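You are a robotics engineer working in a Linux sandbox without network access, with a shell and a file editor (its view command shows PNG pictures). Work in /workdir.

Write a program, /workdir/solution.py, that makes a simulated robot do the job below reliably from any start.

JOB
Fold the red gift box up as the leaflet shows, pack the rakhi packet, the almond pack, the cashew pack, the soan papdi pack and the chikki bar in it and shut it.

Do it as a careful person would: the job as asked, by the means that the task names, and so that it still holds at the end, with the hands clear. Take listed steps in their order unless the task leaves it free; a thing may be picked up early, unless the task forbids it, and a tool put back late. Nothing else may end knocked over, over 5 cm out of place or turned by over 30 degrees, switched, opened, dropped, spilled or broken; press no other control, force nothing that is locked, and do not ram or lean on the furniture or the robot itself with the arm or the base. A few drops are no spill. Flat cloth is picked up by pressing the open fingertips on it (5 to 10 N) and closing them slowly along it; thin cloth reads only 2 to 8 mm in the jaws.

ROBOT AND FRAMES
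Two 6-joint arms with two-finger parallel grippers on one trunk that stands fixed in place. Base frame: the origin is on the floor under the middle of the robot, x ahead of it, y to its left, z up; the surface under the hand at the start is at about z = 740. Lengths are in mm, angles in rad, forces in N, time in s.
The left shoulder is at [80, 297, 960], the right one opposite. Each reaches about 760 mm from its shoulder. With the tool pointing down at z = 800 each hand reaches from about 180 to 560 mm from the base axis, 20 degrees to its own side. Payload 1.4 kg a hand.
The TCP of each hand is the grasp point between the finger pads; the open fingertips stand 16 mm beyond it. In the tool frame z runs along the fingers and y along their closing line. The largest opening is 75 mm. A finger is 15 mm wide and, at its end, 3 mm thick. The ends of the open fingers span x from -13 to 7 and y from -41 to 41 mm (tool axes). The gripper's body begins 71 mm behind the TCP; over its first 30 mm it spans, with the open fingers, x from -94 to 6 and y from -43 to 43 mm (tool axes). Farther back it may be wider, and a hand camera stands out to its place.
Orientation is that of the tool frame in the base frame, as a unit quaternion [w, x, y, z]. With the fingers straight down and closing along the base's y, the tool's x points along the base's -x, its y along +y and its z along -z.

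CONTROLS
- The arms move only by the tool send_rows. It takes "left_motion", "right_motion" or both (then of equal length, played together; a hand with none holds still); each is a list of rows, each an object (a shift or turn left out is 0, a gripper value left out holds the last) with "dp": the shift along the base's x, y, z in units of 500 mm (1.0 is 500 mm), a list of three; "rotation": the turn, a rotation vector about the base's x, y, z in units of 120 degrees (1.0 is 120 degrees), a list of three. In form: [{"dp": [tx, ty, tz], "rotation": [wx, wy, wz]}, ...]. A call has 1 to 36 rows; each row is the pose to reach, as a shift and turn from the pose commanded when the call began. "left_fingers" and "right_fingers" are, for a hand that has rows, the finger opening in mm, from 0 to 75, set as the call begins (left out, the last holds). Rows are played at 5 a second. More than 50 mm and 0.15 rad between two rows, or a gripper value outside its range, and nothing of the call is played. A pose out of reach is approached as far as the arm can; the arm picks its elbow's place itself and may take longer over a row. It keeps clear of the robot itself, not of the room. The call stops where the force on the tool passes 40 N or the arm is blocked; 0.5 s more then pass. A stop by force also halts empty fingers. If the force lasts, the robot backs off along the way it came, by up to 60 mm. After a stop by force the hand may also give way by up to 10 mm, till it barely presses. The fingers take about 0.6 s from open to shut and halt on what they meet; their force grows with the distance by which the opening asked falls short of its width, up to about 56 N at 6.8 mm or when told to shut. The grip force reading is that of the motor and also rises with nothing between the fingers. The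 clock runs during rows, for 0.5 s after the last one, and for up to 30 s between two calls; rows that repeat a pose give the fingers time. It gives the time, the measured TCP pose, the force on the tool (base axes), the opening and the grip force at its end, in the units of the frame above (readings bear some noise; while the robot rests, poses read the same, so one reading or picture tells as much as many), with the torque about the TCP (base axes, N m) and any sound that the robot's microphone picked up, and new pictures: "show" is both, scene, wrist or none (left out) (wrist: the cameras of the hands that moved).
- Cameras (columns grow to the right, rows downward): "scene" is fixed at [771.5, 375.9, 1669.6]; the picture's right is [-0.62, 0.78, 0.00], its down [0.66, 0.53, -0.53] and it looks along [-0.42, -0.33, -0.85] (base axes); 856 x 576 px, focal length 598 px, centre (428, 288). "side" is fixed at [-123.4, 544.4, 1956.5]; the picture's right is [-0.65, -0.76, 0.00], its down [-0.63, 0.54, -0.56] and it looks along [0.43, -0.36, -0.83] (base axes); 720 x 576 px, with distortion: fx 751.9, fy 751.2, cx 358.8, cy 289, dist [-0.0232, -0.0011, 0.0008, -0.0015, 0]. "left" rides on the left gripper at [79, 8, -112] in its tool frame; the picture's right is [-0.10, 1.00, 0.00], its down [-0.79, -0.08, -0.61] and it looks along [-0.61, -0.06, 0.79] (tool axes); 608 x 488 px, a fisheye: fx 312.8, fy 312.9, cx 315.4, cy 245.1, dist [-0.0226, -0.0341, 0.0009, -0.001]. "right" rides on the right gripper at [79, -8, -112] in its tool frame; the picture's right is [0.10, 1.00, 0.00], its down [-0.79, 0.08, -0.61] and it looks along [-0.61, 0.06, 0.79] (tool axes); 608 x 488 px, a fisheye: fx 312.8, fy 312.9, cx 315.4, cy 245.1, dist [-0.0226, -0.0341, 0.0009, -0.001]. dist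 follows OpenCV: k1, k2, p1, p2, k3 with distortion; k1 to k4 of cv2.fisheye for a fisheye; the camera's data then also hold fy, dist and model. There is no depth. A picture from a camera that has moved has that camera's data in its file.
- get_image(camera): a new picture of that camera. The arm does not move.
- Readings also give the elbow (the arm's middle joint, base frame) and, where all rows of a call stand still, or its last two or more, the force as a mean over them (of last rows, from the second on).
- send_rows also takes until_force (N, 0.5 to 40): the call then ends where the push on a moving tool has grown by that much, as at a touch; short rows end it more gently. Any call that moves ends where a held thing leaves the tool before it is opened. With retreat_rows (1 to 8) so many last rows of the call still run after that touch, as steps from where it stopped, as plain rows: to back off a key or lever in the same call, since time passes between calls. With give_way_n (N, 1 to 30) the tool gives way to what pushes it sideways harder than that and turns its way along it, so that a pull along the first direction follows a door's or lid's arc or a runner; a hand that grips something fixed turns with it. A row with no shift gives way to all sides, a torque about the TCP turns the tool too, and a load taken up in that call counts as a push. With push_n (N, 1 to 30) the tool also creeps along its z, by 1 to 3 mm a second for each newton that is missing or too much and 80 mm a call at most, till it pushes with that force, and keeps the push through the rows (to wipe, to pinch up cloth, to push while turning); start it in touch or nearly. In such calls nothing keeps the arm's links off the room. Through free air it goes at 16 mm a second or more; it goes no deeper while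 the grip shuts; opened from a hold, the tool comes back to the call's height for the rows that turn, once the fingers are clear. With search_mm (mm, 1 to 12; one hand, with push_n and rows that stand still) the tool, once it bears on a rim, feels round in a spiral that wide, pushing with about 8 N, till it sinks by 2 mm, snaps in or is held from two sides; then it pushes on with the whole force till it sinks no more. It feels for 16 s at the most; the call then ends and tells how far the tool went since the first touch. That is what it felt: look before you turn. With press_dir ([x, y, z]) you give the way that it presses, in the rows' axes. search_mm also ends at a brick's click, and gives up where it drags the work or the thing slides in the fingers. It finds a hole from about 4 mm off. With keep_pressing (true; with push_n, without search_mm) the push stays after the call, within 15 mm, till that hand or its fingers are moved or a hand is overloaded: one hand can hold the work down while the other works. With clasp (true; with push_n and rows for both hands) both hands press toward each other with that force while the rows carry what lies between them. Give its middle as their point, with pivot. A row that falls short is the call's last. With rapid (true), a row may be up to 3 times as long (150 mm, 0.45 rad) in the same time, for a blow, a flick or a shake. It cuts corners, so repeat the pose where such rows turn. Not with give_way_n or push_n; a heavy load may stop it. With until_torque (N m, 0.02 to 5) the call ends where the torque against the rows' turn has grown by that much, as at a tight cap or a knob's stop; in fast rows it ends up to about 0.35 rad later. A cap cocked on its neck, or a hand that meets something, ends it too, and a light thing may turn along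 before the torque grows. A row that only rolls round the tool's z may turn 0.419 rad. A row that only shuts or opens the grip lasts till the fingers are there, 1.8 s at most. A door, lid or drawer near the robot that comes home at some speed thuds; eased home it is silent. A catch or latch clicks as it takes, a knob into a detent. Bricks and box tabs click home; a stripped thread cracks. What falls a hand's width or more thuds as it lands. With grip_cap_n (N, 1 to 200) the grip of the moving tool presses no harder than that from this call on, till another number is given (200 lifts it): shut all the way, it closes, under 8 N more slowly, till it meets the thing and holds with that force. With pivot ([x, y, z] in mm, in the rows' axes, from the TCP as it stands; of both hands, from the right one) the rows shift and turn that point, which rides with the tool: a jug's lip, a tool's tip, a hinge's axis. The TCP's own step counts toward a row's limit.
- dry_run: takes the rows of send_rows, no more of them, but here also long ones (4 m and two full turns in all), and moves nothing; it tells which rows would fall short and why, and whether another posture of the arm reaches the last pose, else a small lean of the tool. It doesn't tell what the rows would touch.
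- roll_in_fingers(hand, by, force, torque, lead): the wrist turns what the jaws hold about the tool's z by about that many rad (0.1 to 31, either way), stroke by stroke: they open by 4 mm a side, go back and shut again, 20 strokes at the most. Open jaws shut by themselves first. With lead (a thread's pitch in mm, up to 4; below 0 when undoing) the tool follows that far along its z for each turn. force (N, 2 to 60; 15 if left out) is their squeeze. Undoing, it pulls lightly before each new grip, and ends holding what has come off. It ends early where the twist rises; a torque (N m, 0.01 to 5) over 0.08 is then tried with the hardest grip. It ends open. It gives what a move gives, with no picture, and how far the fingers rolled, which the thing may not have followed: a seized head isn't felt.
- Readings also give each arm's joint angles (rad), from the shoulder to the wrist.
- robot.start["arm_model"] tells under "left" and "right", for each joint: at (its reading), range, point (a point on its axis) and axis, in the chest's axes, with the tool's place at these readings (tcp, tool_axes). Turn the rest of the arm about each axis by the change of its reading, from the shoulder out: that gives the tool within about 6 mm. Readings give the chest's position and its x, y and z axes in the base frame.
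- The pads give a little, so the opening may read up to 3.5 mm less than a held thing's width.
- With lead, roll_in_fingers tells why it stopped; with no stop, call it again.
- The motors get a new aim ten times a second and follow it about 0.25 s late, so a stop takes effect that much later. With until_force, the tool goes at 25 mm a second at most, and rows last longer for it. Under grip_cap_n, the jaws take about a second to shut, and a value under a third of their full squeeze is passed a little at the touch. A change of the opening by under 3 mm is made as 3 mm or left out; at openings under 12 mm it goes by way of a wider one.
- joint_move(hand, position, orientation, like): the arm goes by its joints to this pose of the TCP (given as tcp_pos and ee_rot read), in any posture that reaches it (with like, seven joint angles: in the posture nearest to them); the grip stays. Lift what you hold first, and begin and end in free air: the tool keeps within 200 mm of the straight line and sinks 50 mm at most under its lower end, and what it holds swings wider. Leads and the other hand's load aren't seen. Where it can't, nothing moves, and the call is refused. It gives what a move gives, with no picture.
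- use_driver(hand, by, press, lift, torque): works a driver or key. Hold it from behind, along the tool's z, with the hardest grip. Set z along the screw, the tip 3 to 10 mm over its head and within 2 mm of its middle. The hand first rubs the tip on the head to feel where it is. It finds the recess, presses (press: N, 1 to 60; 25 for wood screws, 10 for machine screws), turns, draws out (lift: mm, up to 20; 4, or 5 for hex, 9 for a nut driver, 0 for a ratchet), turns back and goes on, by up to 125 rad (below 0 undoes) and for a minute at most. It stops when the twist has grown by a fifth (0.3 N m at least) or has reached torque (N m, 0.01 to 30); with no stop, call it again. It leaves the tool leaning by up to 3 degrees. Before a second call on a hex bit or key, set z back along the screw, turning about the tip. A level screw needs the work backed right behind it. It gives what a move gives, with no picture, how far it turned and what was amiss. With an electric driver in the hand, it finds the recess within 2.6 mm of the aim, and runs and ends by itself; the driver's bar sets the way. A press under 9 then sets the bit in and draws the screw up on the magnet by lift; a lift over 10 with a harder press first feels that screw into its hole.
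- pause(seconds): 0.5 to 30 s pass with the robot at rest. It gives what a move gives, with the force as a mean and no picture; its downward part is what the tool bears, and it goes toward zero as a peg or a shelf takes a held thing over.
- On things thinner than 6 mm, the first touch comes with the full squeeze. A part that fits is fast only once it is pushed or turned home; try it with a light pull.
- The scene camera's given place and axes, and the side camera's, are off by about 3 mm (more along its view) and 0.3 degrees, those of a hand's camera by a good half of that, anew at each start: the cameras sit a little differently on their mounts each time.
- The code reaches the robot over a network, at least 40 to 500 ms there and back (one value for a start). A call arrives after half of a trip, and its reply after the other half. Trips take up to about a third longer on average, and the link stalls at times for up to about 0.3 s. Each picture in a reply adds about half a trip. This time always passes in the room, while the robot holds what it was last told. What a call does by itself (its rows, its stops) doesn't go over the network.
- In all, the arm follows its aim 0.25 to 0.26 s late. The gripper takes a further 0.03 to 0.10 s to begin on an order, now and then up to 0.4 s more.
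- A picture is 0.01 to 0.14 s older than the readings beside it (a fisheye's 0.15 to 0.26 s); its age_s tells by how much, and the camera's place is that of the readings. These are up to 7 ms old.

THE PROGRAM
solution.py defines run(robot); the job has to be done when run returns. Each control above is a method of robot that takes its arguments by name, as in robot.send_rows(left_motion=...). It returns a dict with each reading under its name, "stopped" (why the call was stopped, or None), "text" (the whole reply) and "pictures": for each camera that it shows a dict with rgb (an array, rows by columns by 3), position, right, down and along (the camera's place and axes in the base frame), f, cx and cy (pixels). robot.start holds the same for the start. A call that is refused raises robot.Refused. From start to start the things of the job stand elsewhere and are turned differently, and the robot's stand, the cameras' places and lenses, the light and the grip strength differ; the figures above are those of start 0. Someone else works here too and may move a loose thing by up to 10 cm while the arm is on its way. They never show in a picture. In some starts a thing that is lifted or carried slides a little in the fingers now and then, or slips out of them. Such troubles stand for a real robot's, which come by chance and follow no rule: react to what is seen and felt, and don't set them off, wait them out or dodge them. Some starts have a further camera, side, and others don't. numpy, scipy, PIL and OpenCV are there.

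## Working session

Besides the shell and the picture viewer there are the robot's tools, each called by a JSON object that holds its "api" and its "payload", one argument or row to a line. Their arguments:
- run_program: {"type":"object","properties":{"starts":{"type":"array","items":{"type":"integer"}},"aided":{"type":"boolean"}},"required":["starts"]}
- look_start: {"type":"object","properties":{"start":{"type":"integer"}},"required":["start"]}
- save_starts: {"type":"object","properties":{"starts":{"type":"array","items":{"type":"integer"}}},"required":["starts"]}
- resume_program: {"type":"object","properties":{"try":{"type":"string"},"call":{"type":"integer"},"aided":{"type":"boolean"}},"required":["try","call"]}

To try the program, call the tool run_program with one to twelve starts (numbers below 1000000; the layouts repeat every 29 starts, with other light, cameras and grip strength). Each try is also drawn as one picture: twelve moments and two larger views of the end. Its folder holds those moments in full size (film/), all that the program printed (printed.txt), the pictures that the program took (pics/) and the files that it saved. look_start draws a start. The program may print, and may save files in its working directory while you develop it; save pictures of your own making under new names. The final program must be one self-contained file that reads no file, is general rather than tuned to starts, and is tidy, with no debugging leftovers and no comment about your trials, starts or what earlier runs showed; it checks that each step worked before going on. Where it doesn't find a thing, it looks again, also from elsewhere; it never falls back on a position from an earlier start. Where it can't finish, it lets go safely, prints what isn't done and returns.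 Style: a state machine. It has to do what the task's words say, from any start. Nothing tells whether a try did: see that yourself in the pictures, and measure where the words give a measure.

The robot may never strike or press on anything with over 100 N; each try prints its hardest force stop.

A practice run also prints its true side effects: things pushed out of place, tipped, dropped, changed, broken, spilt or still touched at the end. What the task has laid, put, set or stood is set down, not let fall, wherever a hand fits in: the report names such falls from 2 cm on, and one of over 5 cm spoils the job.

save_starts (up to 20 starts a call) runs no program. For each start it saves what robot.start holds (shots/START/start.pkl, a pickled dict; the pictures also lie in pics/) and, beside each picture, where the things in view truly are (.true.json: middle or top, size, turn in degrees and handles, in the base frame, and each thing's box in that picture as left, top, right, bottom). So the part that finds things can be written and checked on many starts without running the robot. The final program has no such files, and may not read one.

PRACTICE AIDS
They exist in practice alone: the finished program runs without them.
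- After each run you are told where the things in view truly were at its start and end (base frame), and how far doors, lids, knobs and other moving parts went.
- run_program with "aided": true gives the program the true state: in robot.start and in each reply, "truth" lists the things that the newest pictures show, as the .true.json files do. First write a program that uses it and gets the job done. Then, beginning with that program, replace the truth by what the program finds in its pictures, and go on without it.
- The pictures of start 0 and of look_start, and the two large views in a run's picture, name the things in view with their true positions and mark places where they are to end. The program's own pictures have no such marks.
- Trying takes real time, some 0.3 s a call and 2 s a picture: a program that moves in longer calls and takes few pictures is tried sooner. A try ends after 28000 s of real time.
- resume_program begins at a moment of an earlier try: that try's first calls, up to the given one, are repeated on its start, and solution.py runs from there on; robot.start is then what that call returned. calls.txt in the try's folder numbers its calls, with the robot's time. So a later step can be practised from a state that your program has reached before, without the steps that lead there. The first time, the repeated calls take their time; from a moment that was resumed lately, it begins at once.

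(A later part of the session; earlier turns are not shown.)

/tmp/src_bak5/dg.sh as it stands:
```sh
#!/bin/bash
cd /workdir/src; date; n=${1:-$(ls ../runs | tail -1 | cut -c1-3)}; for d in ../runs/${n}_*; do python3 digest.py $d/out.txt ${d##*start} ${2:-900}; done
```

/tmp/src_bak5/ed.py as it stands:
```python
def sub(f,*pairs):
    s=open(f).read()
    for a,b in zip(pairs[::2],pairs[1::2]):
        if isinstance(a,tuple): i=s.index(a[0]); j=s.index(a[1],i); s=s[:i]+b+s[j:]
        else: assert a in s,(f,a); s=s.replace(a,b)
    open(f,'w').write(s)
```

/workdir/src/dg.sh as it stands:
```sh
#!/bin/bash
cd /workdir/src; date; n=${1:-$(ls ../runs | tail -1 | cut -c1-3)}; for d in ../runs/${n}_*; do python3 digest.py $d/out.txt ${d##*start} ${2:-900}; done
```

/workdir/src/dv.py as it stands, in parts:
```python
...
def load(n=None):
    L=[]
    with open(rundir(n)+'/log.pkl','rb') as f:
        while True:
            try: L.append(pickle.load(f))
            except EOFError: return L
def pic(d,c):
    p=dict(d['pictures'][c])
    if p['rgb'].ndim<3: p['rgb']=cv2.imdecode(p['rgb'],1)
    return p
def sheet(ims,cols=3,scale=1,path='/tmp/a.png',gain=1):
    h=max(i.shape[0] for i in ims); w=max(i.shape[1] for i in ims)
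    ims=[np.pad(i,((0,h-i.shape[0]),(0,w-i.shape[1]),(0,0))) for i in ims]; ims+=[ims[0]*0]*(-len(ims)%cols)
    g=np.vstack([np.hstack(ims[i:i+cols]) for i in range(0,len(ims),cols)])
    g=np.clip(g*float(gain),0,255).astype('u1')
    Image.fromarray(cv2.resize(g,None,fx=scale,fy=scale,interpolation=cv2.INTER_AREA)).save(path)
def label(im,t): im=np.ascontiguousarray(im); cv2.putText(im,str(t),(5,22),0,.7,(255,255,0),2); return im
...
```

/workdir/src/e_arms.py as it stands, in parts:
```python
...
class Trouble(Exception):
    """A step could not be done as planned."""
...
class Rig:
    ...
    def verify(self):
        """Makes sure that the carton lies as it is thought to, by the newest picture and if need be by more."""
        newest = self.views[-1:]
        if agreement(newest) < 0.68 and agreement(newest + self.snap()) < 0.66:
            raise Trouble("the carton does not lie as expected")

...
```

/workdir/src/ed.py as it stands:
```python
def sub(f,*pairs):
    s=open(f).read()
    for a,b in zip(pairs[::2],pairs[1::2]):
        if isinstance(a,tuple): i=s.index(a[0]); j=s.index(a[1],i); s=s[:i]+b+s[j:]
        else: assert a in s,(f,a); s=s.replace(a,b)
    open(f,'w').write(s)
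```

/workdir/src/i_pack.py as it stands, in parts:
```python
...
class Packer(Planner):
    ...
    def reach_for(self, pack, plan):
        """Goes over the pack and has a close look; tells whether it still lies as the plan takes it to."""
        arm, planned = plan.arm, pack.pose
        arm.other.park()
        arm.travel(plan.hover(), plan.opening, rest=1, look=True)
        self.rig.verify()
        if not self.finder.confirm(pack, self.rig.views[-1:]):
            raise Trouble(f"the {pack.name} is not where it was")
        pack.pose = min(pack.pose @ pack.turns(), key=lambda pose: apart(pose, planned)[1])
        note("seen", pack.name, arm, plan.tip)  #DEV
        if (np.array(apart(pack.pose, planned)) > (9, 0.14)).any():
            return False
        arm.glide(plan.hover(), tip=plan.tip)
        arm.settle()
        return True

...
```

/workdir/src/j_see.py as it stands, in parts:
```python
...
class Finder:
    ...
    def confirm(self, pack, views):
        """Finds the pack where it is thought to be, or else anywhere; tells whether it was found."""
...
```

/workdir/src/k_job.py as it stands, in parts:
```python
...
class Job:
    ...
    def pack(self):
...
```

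```bash
cd /workdir/src; cat j_see.py
```

```text
from i_pack import *  #DEV
# ---------------------------------------------------------------- finding things

# Two sets of places to look from: x, y outward, z and the tilt ahead.
LOOKOUTS = (((380, 110, 980, 12), (420, 330, 1010, 28), (320, 300, 950, -10)),
            ((340, 130, 950, -5), (430, 160, 1010, 30), (390, 330, 980, 10)))
# The hue of each pack (degrees, against the table's colour): middle, spread; least and most saturation.
HUES = {"rakhi packet": (80, 12, 0.3, 2), "soan papdi pack": (140, 35, 0.1, 2), "chikki bar": (48, 16, 0.45, 2),
        "almond pack": (22, 20, 0.12, 0.55)}
# The leaflet's board, and spots (along, up) on its red pictures and on the white between them.
BOARD, BOARD_LEAN = np.array([420.0, 297]), rad(28)
PICTURES = [(a, 222) for a in range(-162, 163, 81)] + [(a, 134) for a in range(-81, 163, 81)]
PICTURES += [(a + b, 45 + c) for a in (-101, 101) for b, c in ((-18, 0), (18, 0), (0, 18), (0, -18))]
BLANKS = [(a, b) for a in range(-162, 163, 81) for b in (183, 275)] + [(a, 45) for a in (-180, -40, 20, 185)]
BLANKS += [(-162, 134), (-140, 90), (140, 95)]


def ground(xs, ys, step, z=TABLE):
    """A level grid of points."""
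    return np.stack(np.meshgrid(np.arange(*xs, step), np.arange(*ys, step), [z], indexing="ij"), -1)[:, :, 0]


def lattice(*spans):
    """All combinations of offsets, each from minus its span to plus its span in so many steps."""
    return np.array(list(product(*(np.linspace(-span, span, count) if count > 1 else [0] for span, count in spans))))


def ramp(value, low, high):
    return np.clip((value - low) / (high - low), 0, 1)


def stencil(polygons, heading, step):
    """A square mask of the polygons, turned about its middle."""
    radius = int(max(norm(polygon).max() for polygon in polygons) / step) + 1
    mask = np.zeros((2 * radius + 1,) * 2, "u1")
    for polygon in polygons:
        corners = (polygon @ about(Z, heading)[:2, :2].T)[:, ::-1] / step + radius
        cv2.fillPoly(mask, [np.round(corners * 16).astype("i4")], 1, shift=4)
    return mask.astype("f4")


def best_matches(evidence, grid, headings, kernel):
    """For each heading the place (x, y, z, heading) where its kernel answers most, and that answer."""
    places, answers = [], []
    for heading in headings:
        answer = cv2.filter2D(evidence.astype("f4"), -1, kernel(heading), borderType=cv2.BORDER_CONSTANT)
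        places.append([*grid.reshape(-1, 3)[answer.argmax()], heading])
        answers.append(answer.max())
    return np.array(places), np.array(answers)


def card_evidence(colour):
    """Plus one for red card, minus one for anything else that is not black."""
    return np.where(redness(colour) > 0.3, 1.0, -1.0 * (colour.max(-1) > 55))


def fold_trials(name):
    """Angles to try for a crease: alone, and along with those of the creases that spring back with it."""
    low = -60 if name[:-1] in ("fore", "aft") else 0
    trials = [{name: angle} for angle in rad(np.arange(low, 121, 5))]
    if "side" in name:
        trials += [{name: angle, **dict.fromkeys(family(name)[1:], 0.0)} for angle in rad(np.arange(0, 71, 5))]
    beyond = {"front": ("top", "inner"), "back": ("lid",)}.get(name)
    for angle, next_angle in product(rad(np.arange(0, 101, 10)), repeat=2) if beyond else ():
        trials.append({name: angle, **dict.fromkeys(beyond, next_angle)})
    return trials


def pack_evidence(name, tones):
    """How much each cell of a map of tones looks like the pack's top."""
    if name in HUES:
        hue, spread, least, most = HUES[name]
        off, saturation = abs(deg(np.arctan2(tones[..., 1], tones[..., 0])) - hue), norm(tones[..., :2])
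        return ramp(off, spread + 5, spread - 5) * ramp(saturation, least / 2, least) * ramp(saturation, most + 0.2, most)
    soft = cv2.GaussianBlur(tones, (0, 0), 2)
    print_contrast = cv2.GaussianBlur(abs(tones - soft)[..., 2], (0, 0), 1.5)
    return ramp(print_contrast, 0.025, 0.08) * ramp(norm(soft[..., :2]), 0.25, 0.15) * ramp(soft[..., 2], -0.7, -0.35)


class Finder:
    """Finds the carton, its folds, the packs and the furniture in pictures."""

    def __init__(self, rig):
        self.rig, self.tracker, self.white = rig, rig.tracker, {}

    def look_around(self, lookouts):
        views = []
        for arm, (x, y, z, tilt) in product(self.rig.arms, lookouts):
            arm.travel(frame([x, y * SIDE[arm.hand], z], DOWN @ about(Y, -rad(tilt))), 75, rest=1, look=True)
            views.append(self.rig.views[-1])
        return views + self.rig.snap()

    def refit(self, views):
        for view in sorted(views, key=lambda view: view.name in HANDS):
            self.rig.see(view)
        return agreement(views)

    def find_carton(self, views):
        """Looks for the carton, folded as it is thought to be, all over the table."""
        grid, before = ground((100, 900), (-700, 700), 6), self.tracker.snapshot()
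        evidence = sum(card_evidence(view.colours(grid)) * ~self.rig.hidden(view, grid) for view in views)
        frames = panel_frames(np.eye(4), self.tracker.angles)
        outlines = [place(T, PANELS[name].rim)[:, :2] for name, T in frames.items()]
        headings = rad(np.arange(0, 360, 4))
        places, answers = best_matches(evidence, grid, headings, lambda heading: stencil(outlines, heading, 6))
        fits = [(sum(view.found for view in views), before)] if self.rig.tracking else []
        for _ in range(2):  # the blank's two ends look much alike
            x, y, _, heading = places[answers.argmax()]
            answers[abs(wrap(headings - heading)) < 0.8] = -np.inf
            self.tracker.restore(before)
            self.tracker.assume([0, 1, 2], [x, y, heading], [12, 12, 0.06])
            self.refit(views)
            fits.append((sum(view.found for view in views), self.tracker.snapshot()))
        log("find_carton", [f[0] for f in fits])  #DEV
        self.tracker.restore(max(fits, key=lambda fit: fit[0])[1])
        self.refit(views)

    def silhouette(self, view):
        """A function that tells how many square mm of red a set of panel frames explains in the view."""
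        height, width = view.rgb.shape[:2]
        pixels = ground((1.5, width), (1.5, height), 3)[..., :2].swapaxes(0, 1)
        rays = view.rays(pixels)
        points = view.eye + rays * ((view.eye[2] - TABLE) / np.maximum(-rays[..., 2:], 0.15))
        evidence = card_evidence(view.sample(pixels)) * ~self.rig.hidden(view, points)
        evidence *= (3 * np.minimum(norm(points - view.eye), norm(self.tracker.box[:3, 3] - view.eye) + 200) / view.focal[0]) ** 2

        def explained(frames):
            mask = np.zeros(evidence.shape, "u1")
            for name, T in frames.items():
                corners = view.project(place(T, PANELS[name].rim)) / 3 - 0.5
                cv2.fillPoly(mask, [np.round(corners * 16).astype("i4")], 1, shift=4)
            return evidence[mask > 0].sum()

        return explained

    def scan_folds(self, views, names):
        """Tries all angles of these creases against the views' silhouettes; returns those that are not as thought."""
        views, changed = [self.silhouette(view) for view in views], {}
        for name in names:
            angles = {**self.tracker.angles, **changed}
            trials = [{name: angles[name]}, *fold_trials(name)]
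            gains = np.array([sum(explained(self.tracker.frames(**{**changed, **trial})) for explained in views)
                              for trial in trials])
            off = np.array([max(abs(angle - angles[crease]) for crease, angle in trial.items()) for trial in trials])
            area = sum(4 * PANELS[member].half[:2].prod() for member in family(name))
            gains = (gains - gains[0]) / area - 0.03 * off
            log("  scan", name, round(deg(angles[name])), "->", astr({k: deg(v) for k, v in trials[gains.argmax()].items()}), round(gains.max(), 3))  #DEV
            if gains.max() > 0.12 and off[gains.argmax()] > rad(8):
                changed.update(trials[gains.argmax()])
        return changed

    def check_folds(self, views, names):
        """Corrects those of the creases that stand otherwise than thought; tells whether the views then agree."""
        changed = self.scan_folds(views, names)
        if changed:
            self.tracker.loosen(2)
            for name, angle in changed.items():
                self.tracker.assume_fold(name, angle, rad(6))
            self.refit(views)
        return agreement(views) > 0.66

    def tones(self, view, points):
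        """Colours against the table's, as logarithms: red over green, green over blue, and brightness."""
        c = np.log((view.colours(points) + 8) / (self.white[view.name] + 8))
        return np.stack([c[..., 0] - c[..., 1], c[..., 1] - c[..., 2], c.mean(-1)], -1)

    def learn_white(self, views):
        grid, samples = ground((360, 620), (-380, 600), 12), {}
        for view in views:
            colours = view.colours(grid)[~self.rig.hidden(view, grid)]
            samples.setdefault(view.name, []).extend([*colours[redness(colours) < 0.2], (130, 130, 120)])
        self.white = {name: np.median(rows, 0).astype("f4") for name, rows in samples.items()}

    def table_border(self, views, grid):
        """The row of the grid at which the table's colour ends all along, and how clearly it does."""
        profile = np.zeros(len(grid) - 2)
        for view in views:
            tones = self.tones(view, grid) * (3, 3, 1)
            tones[self.rig.hidden(view, grid) | (tones[..., 0] > 0.5)] = np.nan
            steps = np.ma.masked_invalid(tones[2:] - tones[:-2])
            step = norm(np.ma.median(steps, 1).filled(0)) * ramp(steps[..., 0].count(1), 8, 30)
            profile += ramp(step, 0.06, 0.4)
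        return grid[profile.argmax() + 1, 0], profile.max() - np.median(profile)

    def find_table(self, views):
        """Finds the table's near edge, and the wall at its right end."""
        edge, clearness = self.table_border(views, ground((120, 420), (-400, 600), 4))
        log("table", edge[0], round(clearness, 2))  #DEV
        self.rig.table_edge = edge[0] if clearness > 1.5 else SHELF[0][0, 3] + SHELF[1][0]  # else it is under the shelf
        foot, clearness = self.table_border(views, ground((self.rig.table_edge, 720), (-760, -380), 4).swapaxes(0, 1))
        log("wall", foot[1], round(clearness, 2))  #DEV
        if clearness > 0.6:
            self.rig.furniture["wall"] = frame([500, foot[1] - 192, 1000]), np.array([700, 200, 700])

    def find_leaflet(self, views):
        spots = np.array([(up * np.sin(BOARD_LEAN), a, up * np.cos(BOARD_LEAN)) for a, up in PICTURES + BLANKS])
        weights = np.r_[np.ones(len(PICTURES)), -np.ones(len(BLANKS))] / len(PICTURES)
        best = np.array([780, 0, TABLE, 0])
        for offsets in (lattice((260, 27), (500, 46), (0, 1), (0.8, 11)), lattice((20, 9), (20, 9), (0, 1), (0.16, 9))):
            points = place(level_poses(best + offsets)[:, None], spots)
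            answers = sum((ramp(redness(view.colours(points)), 0.08, 0.2) * view.shows(view.project(points))) @ weights
                          for view in views)
            answers *= box_gap((best + offsets)[:, None, :3], 0, panel_boxes(self.tracker.frames(), NAMES)) > 20
            best = best + offsets[answers.argmax()]
        log("leaflet", best[:2], deg(best[3]), round(answers.max(), 2))  #DEV
        if answers.max() > 0.9:
            middle = frame(np.zeros(3), about(Y, BOARD_LEAN), (-20, 0, -BOARD[1] / 2))
            self.rig.furniture["leaflet"] = level_poses(best) @ middle, np.array([26, *(BOARD / 2 + 6)])

    def fit_pack(self, pack, views, turn=0.2):
        """Fits the pack's edges to the views near where it is thought to be; returns its pose and their sharpness."""
        spots, normals, frames = *pack.edges(), self.tracker.frames()
        best = np.append(pack.pose[:3, 3], heading_of(pack.pose))
        points, sights = place(pack.pose, spots), []
        for view in views:
            shown = ~self.rig.hidden(view, points, [pack.name])
            shown &= (spots[:, 2] > 0) | ((normals @ local(pack.pose, view.eye)) > norm(pack.size))
            shown &= card_depth(frames, view.eye, unit(points - view.eye)) > norm(points - view.eye) - 12
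            if shown[spots[:, 2] > 0].mean() > 0.55:
                sights.append((view, shown, norm(best[:3] - view.eye) / view.focal[0]))
        if not sights:
            return pack.pose, 0.0
        for reach, count, heights, turn in ((16, 9, 1, turn), (4, 7, 5, 0.08), (1.5, 5, 5, 0.025)):
            places = best + lattice((reach, count), (reach, count), (reach, heights), (turn, max(int(turn / 0.08), 5)))
            poses, total, weight = level_poses(places)[:, None], 0, 0
            for view, shown, pixel in sights:
                across = normals[shown] * max(reach / 5, 0.8 * pixel)
                inside, outside = (np.log(view.colours(place(poses, spots[shown] + s * across)) + 8) for s in (-1, 1))
                contrast = norm(inside - outside)
                total, weight = total + (contrast / (contrast + 0.25)).sum(1) / pixel, weight + shown.sum() / pixel
            sharpness = total / weight - 0.001 * (places[:, 2] - pack.pose[2, 3]) ** 2
            best = places[sharpness.argmax()]
        return level_poses(best), sharpness.max()

    def find_packs(self, views, names):
        """Looks for these packs all over the table; those that are not found are no longer known."""
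        known = {name: self.rig.packs.pop(name, None) or Pack(name, None) for name in names}
        grid = ground((self.rig.table_edge - 30, 900), (-650, 750), 3, TABLE + 19)
        sights = [(self.tones(view, grid), ~self.rig.hidden(view, grid)) for view in views]
        for name in sorted(names, key=lambda name: [*HUES, name].index(name)):
            evidence = sum(pack_evidence(name, tones) * shown for tones, shown in sights)
            evidence /= np.maximum(sum(shown for _, shown in sights), min(len(views), 2))
            evidence *= box_gap(grid[..., None, :], 0, self.rig.solids(NAMES)) > 6
            corners = np.array([(-1, -1), (1, -1), (1, 1), (-1, 1)]) * SIZES[name][:2] / 2

            def kernel(heading):
                outer = stencil([corners + 12 * np.sign(corners)], heading, 3)
                inner = cv2.erode(outer, cv2.getStructuringElement(cv2.MORPH_ELLIPSE, (9, 9)), borderValue=0)
                return inner / inner.sum() - 0.6 * (outer - inner) / (outer - inner).sum()

            places, answers = best_matches(evidence, grid, rad(np.arange(0, 180, 12)), kernel)
            pack = known[name]
            pack.seat, pack.pose = None, level_poses(places[answers.argmax()] - (0, 0, pack.size[2] / 2, 0))
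            pack.pose, sharpness = self.fit_pack(pack, views, np.pi / 2)
            pack.dev = answers.max(), sharpness  #DEV
            log("find_pack", name, pack.pose[:3, 3], round(answers.max(), 2), round(sharpness, 2))  #DEV
            if answers.max() > 0.2 and sharpness > 0.36:
                self.rig.packs[name] = pack

    def confirm(self, pack, views):
        """Finds the pack where it is thought to be, or else anywhere; tells whether it was found."""
        for least, more in ((0.5, list), (0.44, self.rig.snap)):
            views = views + more()
            pose, sharpness = self.fit_pack(pack, views)
            log("  confirm", pack.name, pose[:3, 3] - pack.pose[:3, 3], round(sharpness, 2))  #DEV
            if sharpness > least:
                pack.pose = pose
                return True
        self.find_packs(views, [pack.name])
        return pack.name in self.rig.packs

    def check_packs(self, views):
        """Looks again for the loose packs whose places the views show empty."""
        loose = [pack for pack in self.rig.packs.values() if pack.seat is None]
        gone = [pack.name for pack in loose if 0 < self.fit_pack(pack, views)[1] < 0.33]
        if gone:
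            log("gone", gone)  #DEV
            self.find_packs(views, gone)
```

```bash
cd /workdir/src; sed -n '28,38p;436,447p;480,491p' ../runs/068_start66/out.txt | cut -c1-220; cat > /tmp/q.py <<'E'
from dv import *
L=load('68_66')
ims=[label(pic(d,c)['rgb'],f"{d['n']} {c}") for d in L if d['n'] in (21,380,381,397,413,414) for c in d['pictures']]
sheet(ims,3,0.8)
E
./pp /tmp/q.py
```

```text
20 t=42 PICK UP THE SOAN PAPDI PACK  left score 1.93 at [-178. -234.   19.] z [0.0, 0.0, -1.0] x [-0.6, 0.8, 0.0] 
20 t=42 SET DOWN THE SOAN PAPDI PACK  left score 1.20 at [-310. -304.   20.] z [0.0, 0.0, -1.0] x [-1.0, -0.0, 0.0] 
21 see left 185/187  [-2.4 -0.4] 0.2 
21   confirm soan papdi pack [ 0.8  0.  -0.8] 0.56
21   seen [ 2.5  1.5 33.1] aim [ 3.2  0.3 33.9] w 74.5 g 0.0 F [-1. -1. -0.] tr 3 0.02  [331.0, -85.0, 741.0] -159.0 err [-0.2  0.2 -1. ] -1 tilt 0
22    settle left [-1.5  0.1 -0.6] [ 0.1  0.   0.1  0.1 -0.3 -0.1]
24   grip [ 1.9  1.7 -7.2] aim [ 2.5  0.  -6.5] w 54.7 g 15.3 F [-0. -1.  3.] tr 5 0.01  [331.0, -85.0, 741.0] -159.0 err [ 0.8  1.2 -1. ] -1 tilt 0
25 TROUBLE the soan papdi pack is not in the fingers
25 CK SIDES [329. -85.] -159 
32 see left 257/265  [-3.9 -0.4] 0.2 
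33 see left 108/109  [-2.7  0.1] 0.3 
376 CK BACK [386.  46.] -178 front=88 top=89 inner=90 back=18 flap=78 side+=89 fore+=90 aft+=88 wing+=92 side-=89 fore-=90 aft-=84 wing-=95
376 t=761 PICK UP THE RAKHI PACKET  left score 1.75 at [-134. -281.   23.] z [0.0, -0.17, -0.98] x [-0.0, 1.0, -0.2] 
376 t=761 SET DOWN THE RAKHI PACKET  left score 1.59 at [ 6. 43. 23.] z [0.17, 0.01, -0.98] x [-1.0, -0.0, -0.2] 
378 see left 21/34 LOW [-0.4 -2.6] 0.0 
379 see scene 156/162  [-0.3 -2.5] 0.0 
380 see side 90/94  [-0.3 -2.4] 0.1 
380   confirm rakhi packet [0. 0. 0.] 0.0
381 see scene 155/162  [-0.3 -2.4] 0.1 
382 see side 91/94  [-0.3 -2.4] 0.1 
382   confirm rakhi packet [0. 0. 0.] 0.0
382 find_pack rakhi packet [448.8 274.8 750.5] 0.01 0.48
382 TROUBLE the rakhi packet is not where it was
410 CK PACK [385.  47.] -178 front=89 top=89 inner=90 back=18 flap=77 side+=89 fore+=90 aft+=89 wing+=92 side-=88 fore-=90 aft-=83 wing-=95
410 t=822 PICK UP THE ALMOND PACK  left score 1.64 at [ -37. -259.   19.] z [0.04, -0.17, -0.98] x [-0.3, 1.0, -0.2] 
410 t=822 SET DOWN THE ALMOND PACK  left score 1.51 at [-38. -25.  23.] z [0.17, 0.01, -0.98] x [-1.0, -0.0, -0.2] 
411 see left 7/62 LOW [-0.9 -2.1] 0.2 
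412 see scene 155/162  [-0.8 -2.2] 0.2 
413 see side 91/94  [-0.8 -2.2] 0.2 
413   confirm almond pack [0. 0. 0.] 0.0
414 see scene 157/162  [-0.7 -2.2] 0.2 
415 see side 91/94  [-0.7 -2.2] 0.2 
415   confirm almond pack [0. 0. 0.] 0.0
415 find_pack almond pack [311.  -23.3 751. ] 0.2 0.43
415 TROUBLE the almond pack is not where it was
```

View /tmp/a.png

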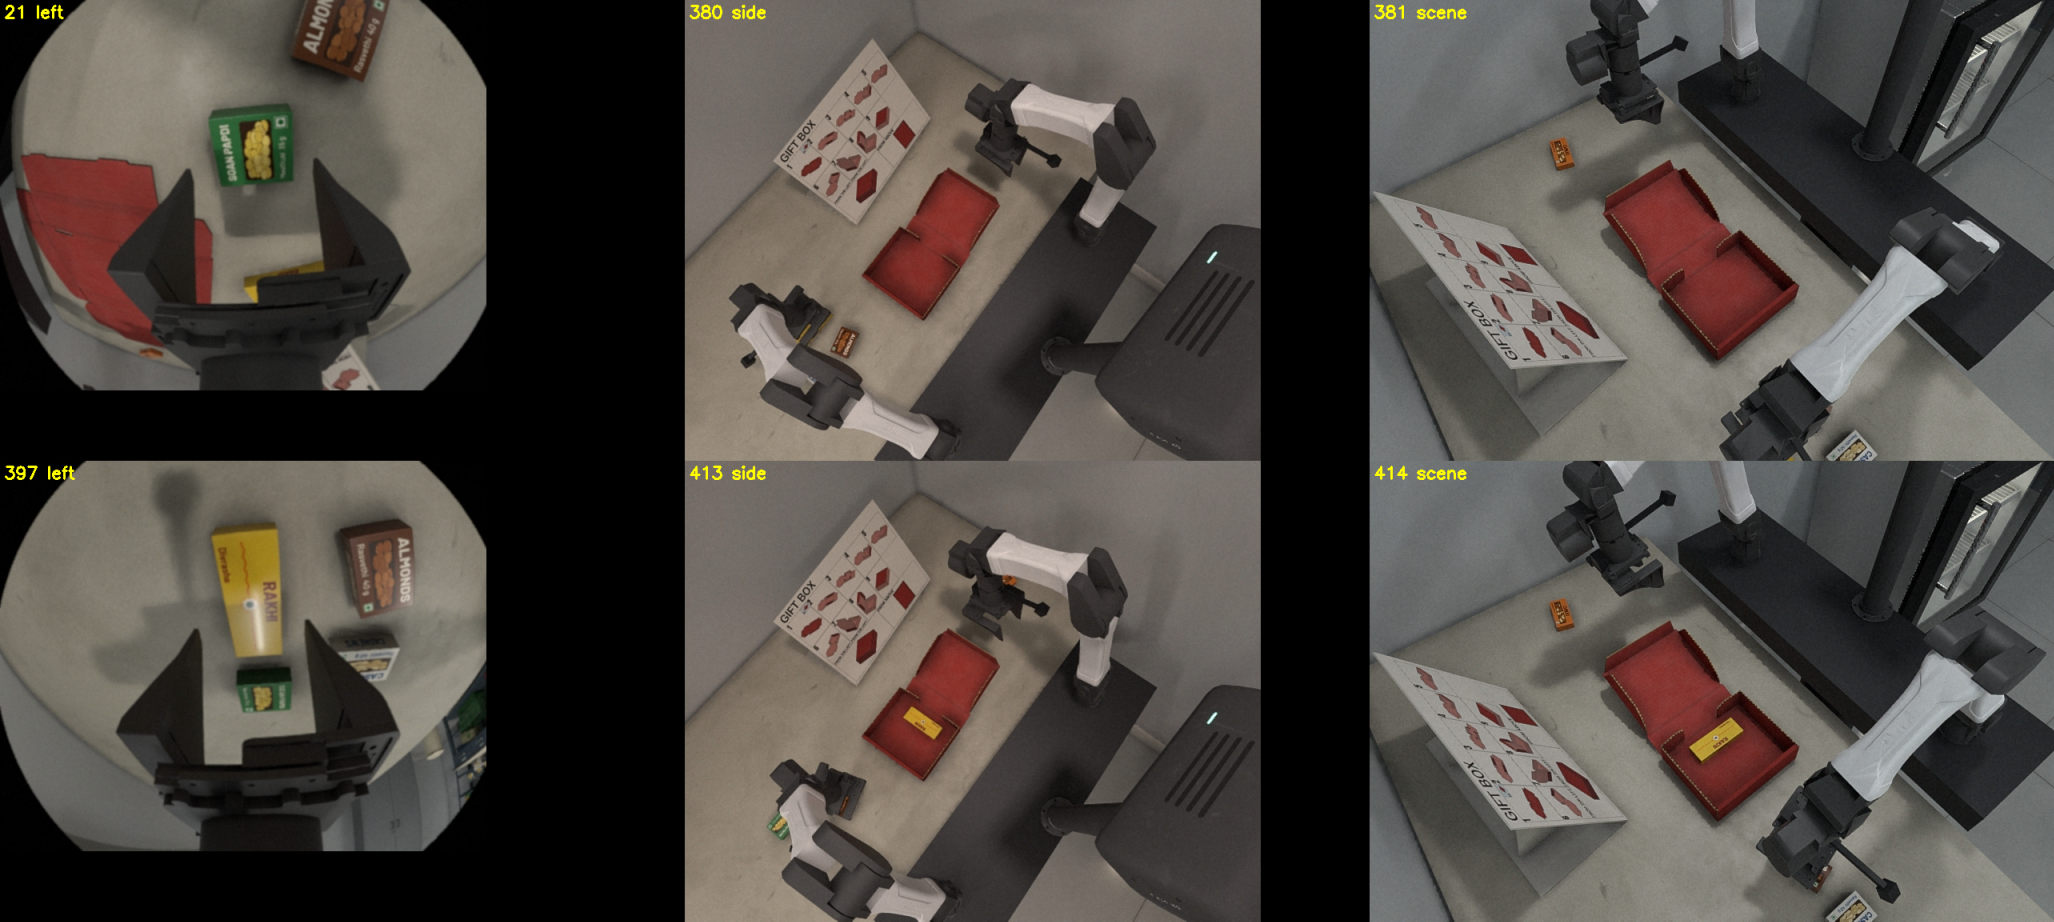

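```bash
cd /workdir/src; grep -n "views\[-" *.py | grep -v "^t\|^x" | cut -c1-170; cat > /tmp/q.py <<'E'
from dv import *
L=load('68_66')
ims=[label(pic(d,c)['rgb'],f"{d['n']} {c}") for d in L if d['n'] in (378,411) for c in d['pictures']]
sheet(ims,2,1)
E
./pp /tmp/q.py; cat b_cam.py
```

```text
e_arms.py:275:            self.views = self.views[-11:] + [self.view(name, picture)]
e_arms.py:277:                self.see(self.views[-1])
e_arms.py:343:        return self.views[-len(names):]
e_arms.py:347:        newest = self.views[-1:]
i_pack.py:148:        if not self.finder.confirm(pack, self.rig.views[-1:]):
i_pack.py:188:        self.finder.confirm(pack, self.rig.views[-1:])
i_pack.py:214:            self.finder.find_packs(self.rig.views[-1:] + self.rig.snap(), [pack.name])
j_see.py:90:            views.append(self.rig.views[-1])
k_job.py:88:        views = self.rig.views[-1:] + self.rig.snap()
k_job.py:131:        views = self.rig.views[-4:] + self.look_everywhere()
mock.py:30:    m=job.rig.robot; f=job.finder; b=m.true['red gift box']; views=job.rig.views[-4:]
from a_kin import *  #DEV
# ---------------------------------------------------------------- cameras


class View:
    """One picture with its lens, and its camera's pose (x right, y down, z ahead)."""

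    def __init__(self, name, picture):
        self.name, self.rgb = name, picture["rgb"]
        self.fisheye = picture.get("model") == "fisheye"
        self.focal = np.array([picture["f"], picture.get("fy", picture["f"])])
        self.centre = np.array([picture["cx"], picture["cy"]])
        self.dist = np.array(picture.get("dist", np.zeros(5)), float)
        axes = np.array([picture["right"], picture["down"], picture["along"]], float).T
        self.told = self.pose = frame(picture["position"], Rotation.from_matrix(axes).as_matrix())
        self.found = self.expected = 0  # points on the carton's edges
        self.smooth = cv2.GaussianBlur(self.rgb.astype("f4"), (0, 0), 0.7)

    @property
    def eye(self):
        return self.pose[:3, 3]

    def distort(self, x, y):
        k1, k2, p1, p2, k3 = self.dist
        r2 = x * x + y * y
        s = 1 + r2 * (k1 + r2 * (k2 + r2 * k3))
        return np.stack([x * s + 2 * p1 * x * y + p2 * (r2 + 2 * x * x),
                         y * s + 2 * p2 * x * y + p1 * (r2 + 2 * y * y)], -1)

    def fisheye_gain(self, angle):
        return 1 + sum(k * angle ** (2 * i + 2) for i, k in enumerate(self.dist))

    def project(self, points):
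        q = (points - self.eye) @ self.pose[:3, :3]
        if self.fisheye:
            angle = np.minimum(np.arctan2(norm(q[..., :2]), q[..., 2]), 1.3)
            xy = unit(q[..., :2]) * (angle * self.fisheye_gain(angle))[..., None]
        else:
            depth = np.maximum(q[..., 2], 0.7 * norm(q[..., :2]) + 1e-6)
            xy = self.distort(q[..., 0] / depth, q[..., 1] / depth)
        return xy * self.focal + self.centre

    def rays(self, pixels):
        xy = (pixels - self.centre) / self.focal
        if self.fisheye:
            angle = norm(xy)
            for _ in range(5):
                angle = np.minimum(norm(xy) / self.fisheye_gain(angle), 1.3)
            q = np.concatenate([unit(xy) * np.sin(angle)[..., None], np.cos(angle)[..., None]], -1)
        else:
            flat = xy
            for _ in range(4):
                flat = flat + xy - self.distort(flat[..., 0], flat[..., 1])
            q = unit(np.concatenate([flat, np.ones_like(flat[..., :1])], -1))
        return q @ self.pose[:3, :3].T

    def shows(self, pixels, border=5):
        inside = ((pixels > border) & (pixels < np.array(self.rgb.shape[1::-1]) - border)).all(-1)
        return inside & (norm((pixels - self.centre) / self.focal) < 0.955) if self.fisheye else inside

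    def sample(self, pixels):
        uv = (pixels - 0.5).astype("f4")
        return cv2.remap(self.smooth, uv[..., 0], uv[..., 1], cv2.INTER_LINEAR, borderMode=cv2.BORDER_REPLICATE)

    def colours(self, points):
        """The picture's colours at points of the room."""
        return self.sample(self.project(points.reshape(len(points), -1, 3))).reshape(points.shape)

    def behind(self, points, centres, radii, boxes):
        """Which of the points lie behind one of the balls or boxes."""
        way, to = points - self.eye, (centres - self.eye).astype("f4")
        along = unit(way).astype("f4") @ to.T
        entry = np.sqrt(np.maximum((to**2).sum(1) - radii**2, 0)).astype("f4")
        hidden = ((along > entry) & (along - radii.astype("f4") < norm(way)[:, None])).any(1)
        for T, half in boxes:
            faces = (np.array([[-half], [half]]) - local(T, self.eye)) / (way @ T[:3, :3] + 1e-9)
            enters, leaves = faces.min(0).max(1), faces.max(0).min(1)
            hidden |= (enters < leaves) & (enters > 0) & (enters < 1)
        return hidden


def redness(colour):
    return (colour[..., 0] - colour[..., 1:].max(-1)) / (colour[..., 0] + 12)
```

View /tmp/a.png

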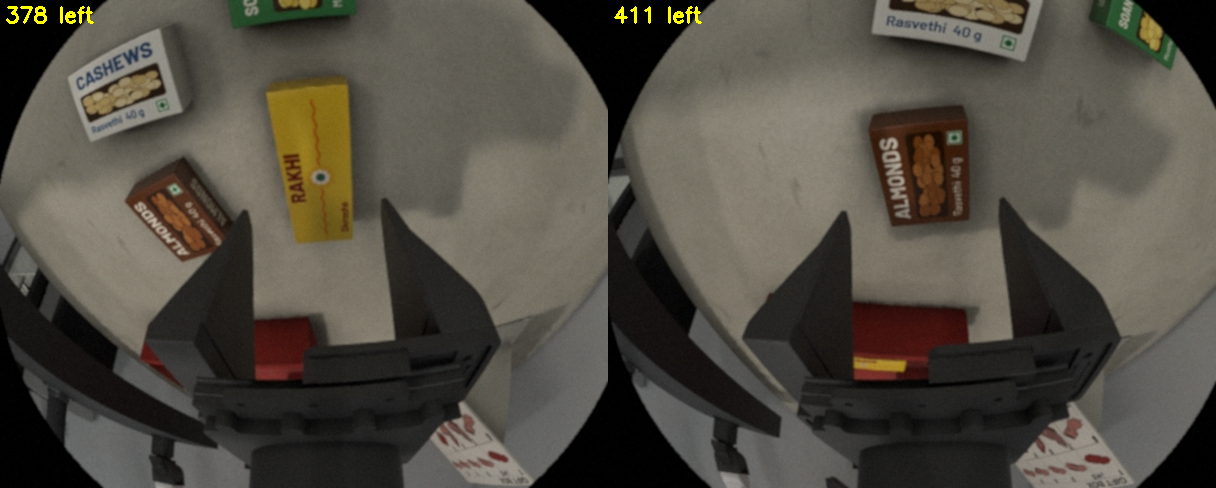

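```bash
cd /workdir/src; cat > /tmp/e.py <<'E'
from ed import sub
sub('i_pack.py',
'''        self.rig.verify()
        if not self.finder.confirm(pack, self.rig.views[-1:]):
            raise Trouble(f"the {pack.name} is not where it was")
''','''        close_look = self.rig.views[-1:]
        self.rig.verify()
        if not self.finder.confirm(pack, close_look):
            raise Trouble(f"the {pack.name} is not where it was")
''')
E
./pp /tmp/e.py; for s in 65 66; do echo == $s; grep -B5 -A2 "STOP" ../runs/068_start$s/out.txt | cut -c1-210; done; ./dg.sh 068 150 2>&1 | head -50
```

```text
== 65
143 t=274 FOLD THE SIDE-  right score 0.25 at [-130.   61.   21.] z [-0.11, 0.5, -0.86] x [-0.0, -0.9, -0.5] | left score 1.15 at [ 36. -61.  19.] z [-0.1, -0.18, -0.98] x [-0.5, -0.9, 0.2] gap 39
145 see right 159/187  [0.4 1.6] 0.3 
146   press left 24 [-0.8  0.6 27.5]
147 see right 160/177  [0.3 1. ] 0.1 
147    settle right [-0.8  0.1  0.3] [ 0.1  0.1 -0.3  0.4 -0.1  0.2]
148 STOP stopped in row 4 (right hand): the force on the tool passed its limit at 40 N (the readings are from after the stop); the commanded pose is now the measured one []
148   trail [[53.61, 0.18]]
148 TROUBLE stopped in row 4 (right hand): the force on the tool passed its limit at 40 N (the readings are from after the stop); the commanded pose is now the measured one
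--
260   sweep [-37.3   1.   84.8] aim [-36.4   0.   80.4] w 51.5 g 0.0 F [3. 2. 4.] tr 11 0.01 front=90 top=21 inner=28 side+=87 fore+=90 fore-=90 [383.0, 20.0, 741.0] -178.0 
261   sweep [-45.7  -0.4  46.6] aim [-44.7   0.   44.8] w 51.9 g 1.2 F [0. 2. 5.] tr 21 0.07 front=88 top=72 inner=29 side+=88 fore+=89 fore-=89 [383.0, 20.0, 741.0] -178.0 
262   down [-43.9   0.9  34.9] aim [-44.   0.  36.] w 45.2 g 0.7 F [2. 2. 3.] tr 13 0.05 front=89 top=86 inner=29 side+=89 fore+=92 fore-=92 [383.0, 20.0, 741.0] -178.0 
263   down [-34.7   0.9  28.9] aim [-34.   0.  28.] w 35.5 g 3.5 F [2. 1. 5.] tr 14 0.04 front=88 top=97 inner=33 side+=90 fore+=90 fore-=90 [383.0, 20.0, 741.0] -178.0 
264 HEARD stopped in row 3 (left hand): the held thing left the tool; the commanded pose is now the measured one
264 STOP stopped in row 3 (left hand): the held thing left the tool; the commanded pose is now the measured one []
264   trail [[21.61, 0.04]]
265 HEARD stopped in row 2 (left hand): the held thing left the tool; the commanded pose is now the measured one
265 STOP stopped in row 2 (left hand): the held thing left the tool; the commanded pose is now the measured one []
265   trail [[18.64, 0.04]]
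265   down [-35.3   0.7  18.2] aim [-35.3   0.7  18.2] w 35.1 g 2.5 F [ 1. -0.  0.] tr 0 0.00 front=88 top=97 inner=45 side+=90 fore+=90 fore-=90 [383.0, 20.0, 742.0] -178.0 
== 66
117   land [ 62.4 -59.9  -5.4] aim [ 59.2 -58.   -1.4] w 72.4 g 0.0 F [1. 1. 8.] tr 17 0.04  [393.0, 27.0, 741.0] -176.0 
119   seat [ 55.6 -59.7  -7.7] aim [ 55.4 -59.2  -6.2] w 61.2 g 5.2 F [ 0. -0. 26.] tr 45 0.10  [393.0, 27.0, 741.0] -176.0 
121   nip [ 57.2 -61.9  -9.1] aim [ 55.5 -59.7  -7.7] w 60.9 g 14.1 F [ 0.  1. 27.] tr 56 0.16  [393.0, 27.0, 741.0] -176.0 
122   lean 12 [ -5.1 -60.1  -5.7] aim [ -4.  -59.8  -5.7] w 60.5 g 11.9 F [ 2.  1. 26.] tr 47 0.11 side+=11 [393.0, 27.0, 741.0] -176.0 
123   lean 24 [ -5.9 -60.1  -4.9] aim [ -4.  -59.8  -5.7] w 59.2 g 12.7 F [ 2.  0. 27.] tr 48 0.05 side+=24 [393.0, 27.0, 741.0] -176.0 
124 STOP stopped in row 6 (left hand): the force on the tool passed its limit at 40 N (the readings are from after the stop); the commanded pose is now the measured one []
124   trail [[71.02, 0.17]]
126 see left 126/147  [-1.4 -0.5] -0.3 
--
246   sweep [-35.2   0.9  83.5] aim [-36.5   0.   80.4] w 51.3 g 0.1 F [3. 1. 4.] tr 11 0.00 front=90 top=23 inner=27 side+=88 fore+=90 fore-=90 [395.0, 26.0, 741.0] -177.0 
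247   sweep [-44.3  -0.4  44.3] aim [-44.8   0.   44.6] w 51.7 g 0.9 F [-1.  1.  4.] tr 21 0.07 front=90 top=75 inner=27 side+=88 fore+=90 fore-=90 [395.0, 26.0, 741.0] -177.0 
248   down [-41.3   1.   33. ] aim [-44.   0.  36.] w 45.2 g 0.6 F [1. 2. 4.] tr 14 0.04 front=88 top=92 inner=26 side+=89 fore+=91 fore-=91 [395.0, 26.0, 741.0] -177.0 
249   down [-33.4   0.9  28.1] aim [-34.   0.  28.] w 35.4 g 3.6 F [3. 4. 6.] tr 15 0.05 front=88 top=97 inner=34 side+=90 fore+=90 fore-=90 [395.0, 26.0, 741.0] -177.0 
250 HEARD stopped in row 2 (left hand): the held thing left the tool; the commanded pose is now the measured one
250 STOP stopped in row 2 (left hand): the held thing left the tool; the commanded pose is now the measured one []
250   trail [[25.47, 0.06]]
251   down [-33.4   1.2  15.2] aim [-34.   0.  16.] w 34.7 g 1.3 F [-1.  1.  5.] tr 17 0.04 front=88 top=97 inner=47 side+=90 fore+=90 fore-=90 [394.0, 26.0, 741.0] -177.0 
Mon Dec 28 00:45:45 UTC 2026
57 ^Kr ^Sl slide slide pI pW+ pS+ fS+ dragl pS- fS- EARS sS- sS+ fFr tuck dragl fW+ fW+ pW- fW- pF fF fB ^Rl ^Al ^Cl ^Sl ^Kr shut OK 844
58 ^Kr ^Rl ^Al ^Al slide slide pI pW+ pS+ fS+ dragl pS- pS- pS- fS- EARS sS- sS+ fFr tuck dragl fW+ pW- [STOP r 6 (right arm was blocked (hand on somethi
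62 ^Cl slide slide pI pW+! pS+ fS+ dragl pS- [STOP r 6 (left arm was blocked (hand on somethin] fS- EARS sS- sS+ fFr tuck dragl fW+ pW- fW- pF fF fB draw
63 ^Kr slide pI pW+ pS+ fS+ dragl pS- fS- EARS sS- sS+ fFr tuck [HEARD r 3 (left held thing left the tool; the co] [STOP r 3 (left held thing left the to
65 ^Sl ^Cl ^Kr slide slide pI pW+ pS+ fS+ dragl pS- fS- [STOP r 4 (right F 40 N (the readings are from af] [TROUBLE r 4 (right F 40 N (the readings are f
66 ^Cl ^Sl [TROUBLE the soan papdi pack is not in the finger] ^Rl ^Sl slide slide pI pW+ pS+ [STOP r 6 (left F 40 N (the readings are from aft] fS+ pS- f
67 ^Rl drawKr ^Kr slide slide slide pI pW+ pS+! fS+ dragl pS- pS-! [STOP r 6 (left arm was blocked (hand on somethin] fS- EARS sS- sS+ fFr tuck dragl fW+
69 ^Cl ^Al slide slide slide slide pI pW+ pS+ fS+ dragl pS- fS- EARS sS- sS+ fFr tuck dragl fW+ pW- fW- pF fF fB drawRl ^Rl ^Al ^Cl ^Sl ^Kr shut OK 955
70 drawKr drawKr drawKr ^Kr slide pI pW+ pS+ fS+ dragl pS- fS- EARS sS- sS+ fFr tuck dragl fW+ fW+ pW- fW- pF fF fB ^Rl ^Al ^Cl ^Sl ^Kr shut OK 825
78 ^Kr ^Cl ^Al ^Sl ^Al slide slide slide pI pW- pS- fS- dragr pS+ pS+ fS+ e+ a+ e- a- sS+ sS- fFr tuck dragr fW- fW- pW+ fW+ pF fF fB ^Rl ^Al ^Cl ^Sl ^Kr
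```

```bash
cd /workdir/src; grep -v " see \|settle\|scan" ../runs/068_start70/out.txt | sed -n '1,50p' | cut -c1-200
```

```text
8 find_carton [2565, 1209]
8 leaflet [675.  112.2] -6.87549354156988 9.2
8 table 240.0 7.48
8 wall -444.0 4.31
8 find_pack rakhi packet [319.1 448.  748.5] 0.71 0.64
8 find_pack soan papdi pack [336.6 309.2 749.8] 0.57 0.62
8 find_pack chikki bar [ 438.2 -363.9  749.2] 0.74 0.55
8 find_pack almond pack [433.9 435.7 749.8] 0.56 0.66
8 find_pack cashew pack [533.3 450.8 749.8] 0.6 0.58
8 CK SIDES [405.  59.] -170 
8 t=13 DRAW THE CHIKKI BAR NEARER  right score -0.07 at [ 31. 424.  35.] z [0.17, 0.0, -0.98] x [-1.0, 0.0, -0.2] 
9   confirm chikki bar [-13.3   0.8  -2. ] 0.57
9   seen [  9.6 -15.6  44.7] aim [  9.6 -16.2  43.6] w 14.2 g 0.1 F [-0.  0.  1.] tr 6 0.01  [408.0, 62.0, 742.0] -170.0 err [34.9 -3.2 -0.8] -0 tilt 0
9 CK SIDES [405.  59.] -170 
9 t=28 DRAW THE CHIKKI BAR NEARER  right score 2.29 at [ 63. 421.  33.] z [0.17, 0.0, -0.98] x [-1.0, -0.0, -0.2] 
10   confirm chikki bar [  7.4 -15.2   0.5] 0.17
12   confirm chikki bar [  4.8 -18.7  -1.5] 0.15
12 find_pack chikki bar [ 347.4 -362.2  747.8] 0.77 0.55
12   seen [ 24.6 -61.8  41.6] aim [ 25.1 -63.   42.9] w 14.2 g 0.0 F [ 1. -2. -0.] tr 4 0.01  [408.0, 62.0, 742.0] -170.0 err [-2.6 -2.2 -0.2] -0 tilt 0
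12 CK SIDES [405.  59.] -170 
12 t=30 DRAW THE CHIKKI BAR NEARER  right score 2.43 at [121. 409.  33.] z [0.17, 0.05, -0.98] x [-0.9, -0.3, -0.2] 
13   confirm chikki bar [ 0.8  0.  -1.5] 0.54
13   seen [ 1.7 -9.1 45.2] aim [ 1.3 -8.9 45.3] w 14.2 g 0.1 F [ 1. -2. -0.] tr 2 0.01  [408.0, 62.0, 742.0] -170.0 err [-1.8 -2.2 -1.8] -0 tilt 0
16   drawn [-6.5 49.6  7.6] aim [-3.7 39.8  8.5] w 14.2 g 0.0 F [-1. -2.  5.] tr 29 0.10  [408.0, 62.0, 742.0] -170.0 err [ 51.2 -20.2  -1.8] 1 tilt 0
19 find_pack chikki bar [ 292.9 -346.1  749.2] 0.77 0.55
19 CK SIDES [405.  59.] -170 
19 t=41 PICK UP THE CHIKKI BAR  right score 0.80 at [181. 374.  21.] z [-0.15, -0.31, -0.94] x [0.4, 0.8, -0.3] 
19 t=41 SET DOWN THE CHIKKI BAR  right score 0.23 at [-123.  438.   21.] z [0.34, 0.0, -0.94] x [-0.9, -0.0, -0.3] 
20   confirm chikki bar [ 2.1  0.  -1.2] 0.49
22   confirm chikki bar [ 2.1  0.  -1.2] 0.5
22   seen [ 3.5  2.3 35.4] aim [ 4.   0.9 36.4] w 64.0 g 0.1 F [-0. -1.  1.] tr 4 0.01  [408.0, 62.0, 742.0] -170.0 err [-2.  -4.1  0. ] 1 tilt 0
26   grip [ 4.1  1.  -6.4] aim [ 4.8  0.  -5. ] w 39.6 g 15.2 F [-0.  0.  1.] tr 1 0.00  [408.0, 62.0, 742.0] -170.0 err [-1.  -4.1  0. ] 1 tilt 0
30   held fit [2.1 1.3 0.1] 0.53 true [-3.4  5.2  0.6] 0
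34   down [-119.5  437.2    2.2] aim [-123.1  438.3    3.5] w 39.6 g 14.8 F [ 0. -0.  3.] tr 12 0.03  [408.0, 62.0, 742.0] -170.0 
36   confirm chikki bar [-2.5  2.7  0.5] 0.58
36 PLACED chikki bar [ 607.5 -347.3  749. ] off [-2.5  2.7  0.5] seat False err [-1.5 -3.3  1. ] 0 tilt 0
36 CK SIDES [405.  59.] -170 
36 t=68 SLIDE THE BLANK  left score 1.72 at [  1. -59.  19.] z [-0.18, -0.11, -0.98] x [-0.8, -0.5, 0.2] | right score 1.74 at [  1. 216.  19.] z [-0.13, -0.16, -0.98] x [-0.6, -0.8, 0.2] gap 74
39   press right 8 [-0.7  0.4  7.9]
40   press left 8 [ 2.2 -1.1  8.7]
41   slid [-10.1  -8.    3.1] aim [-8.3 -7.8  4. ] w 50.2 g 0.3 F [ 3. -4.  7.] tr 29 0.06  [413.0, 26.0, 741.0] -177.0 
41   slid [ 47.9 265.7   0. ] aim [ 43.9 264.    4. ] w 48.5 g 0.0 F [-5. -3.  6.] tr 22 0.07  [413.0, 26.0, 741.0] -177.0 
41 predicted [413.4  24.5] -177.74085969360323
45 CK SIDES [411.  23.] -177 
45 t=85 PRY UP THE INNER  left score 1.47 at [  17. -170.   17.] z [0.0, -0.05, -1.0] x [-1.0, -0.0, 0.0] 
48   land [59.5 18.7 -4.5] aim [57.9 18.  -1.4] w 71.0 g 0.1 F [-1. -1.  9.] tr 23 0.05  [413.0, 25.0, 742.0] -177.0 
50   seat [55.4 19.7 -6.4] aim [54.4 19.1 -4.4] w 59.7 g 4.5 F [-2. -1. 26.] tr 53 0.10  [413.0, 27.0, 742.0] -177.0 
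52   nip [55.5 21.9 -7.2] aim [54.9 19.7 -6.4] w 58.7 g 13.4 F [-0. -0. 26.] tr 63 0.16  [413.0, 27.0, 742.0] -177.0 
53   lean 14 [-5.1 20.6 -4. ] aim [-2.9 19.8 -4.4] w 58.4 g 10.1 F [ 2. -0. 26.] tr 56 0.10 top=7 inner=6 [413.0, 27.0, 742.0] -177.0 
54   lean 29 [-5.7 19.8 -3.7] aim [-2.9 19.8 -4.4] w 56.4 g 8.8 F [ 2.  1. 27.] tr 60 0.05 top=13 inner=13 [413.0, 27.0, 742.0] -177.0 
```

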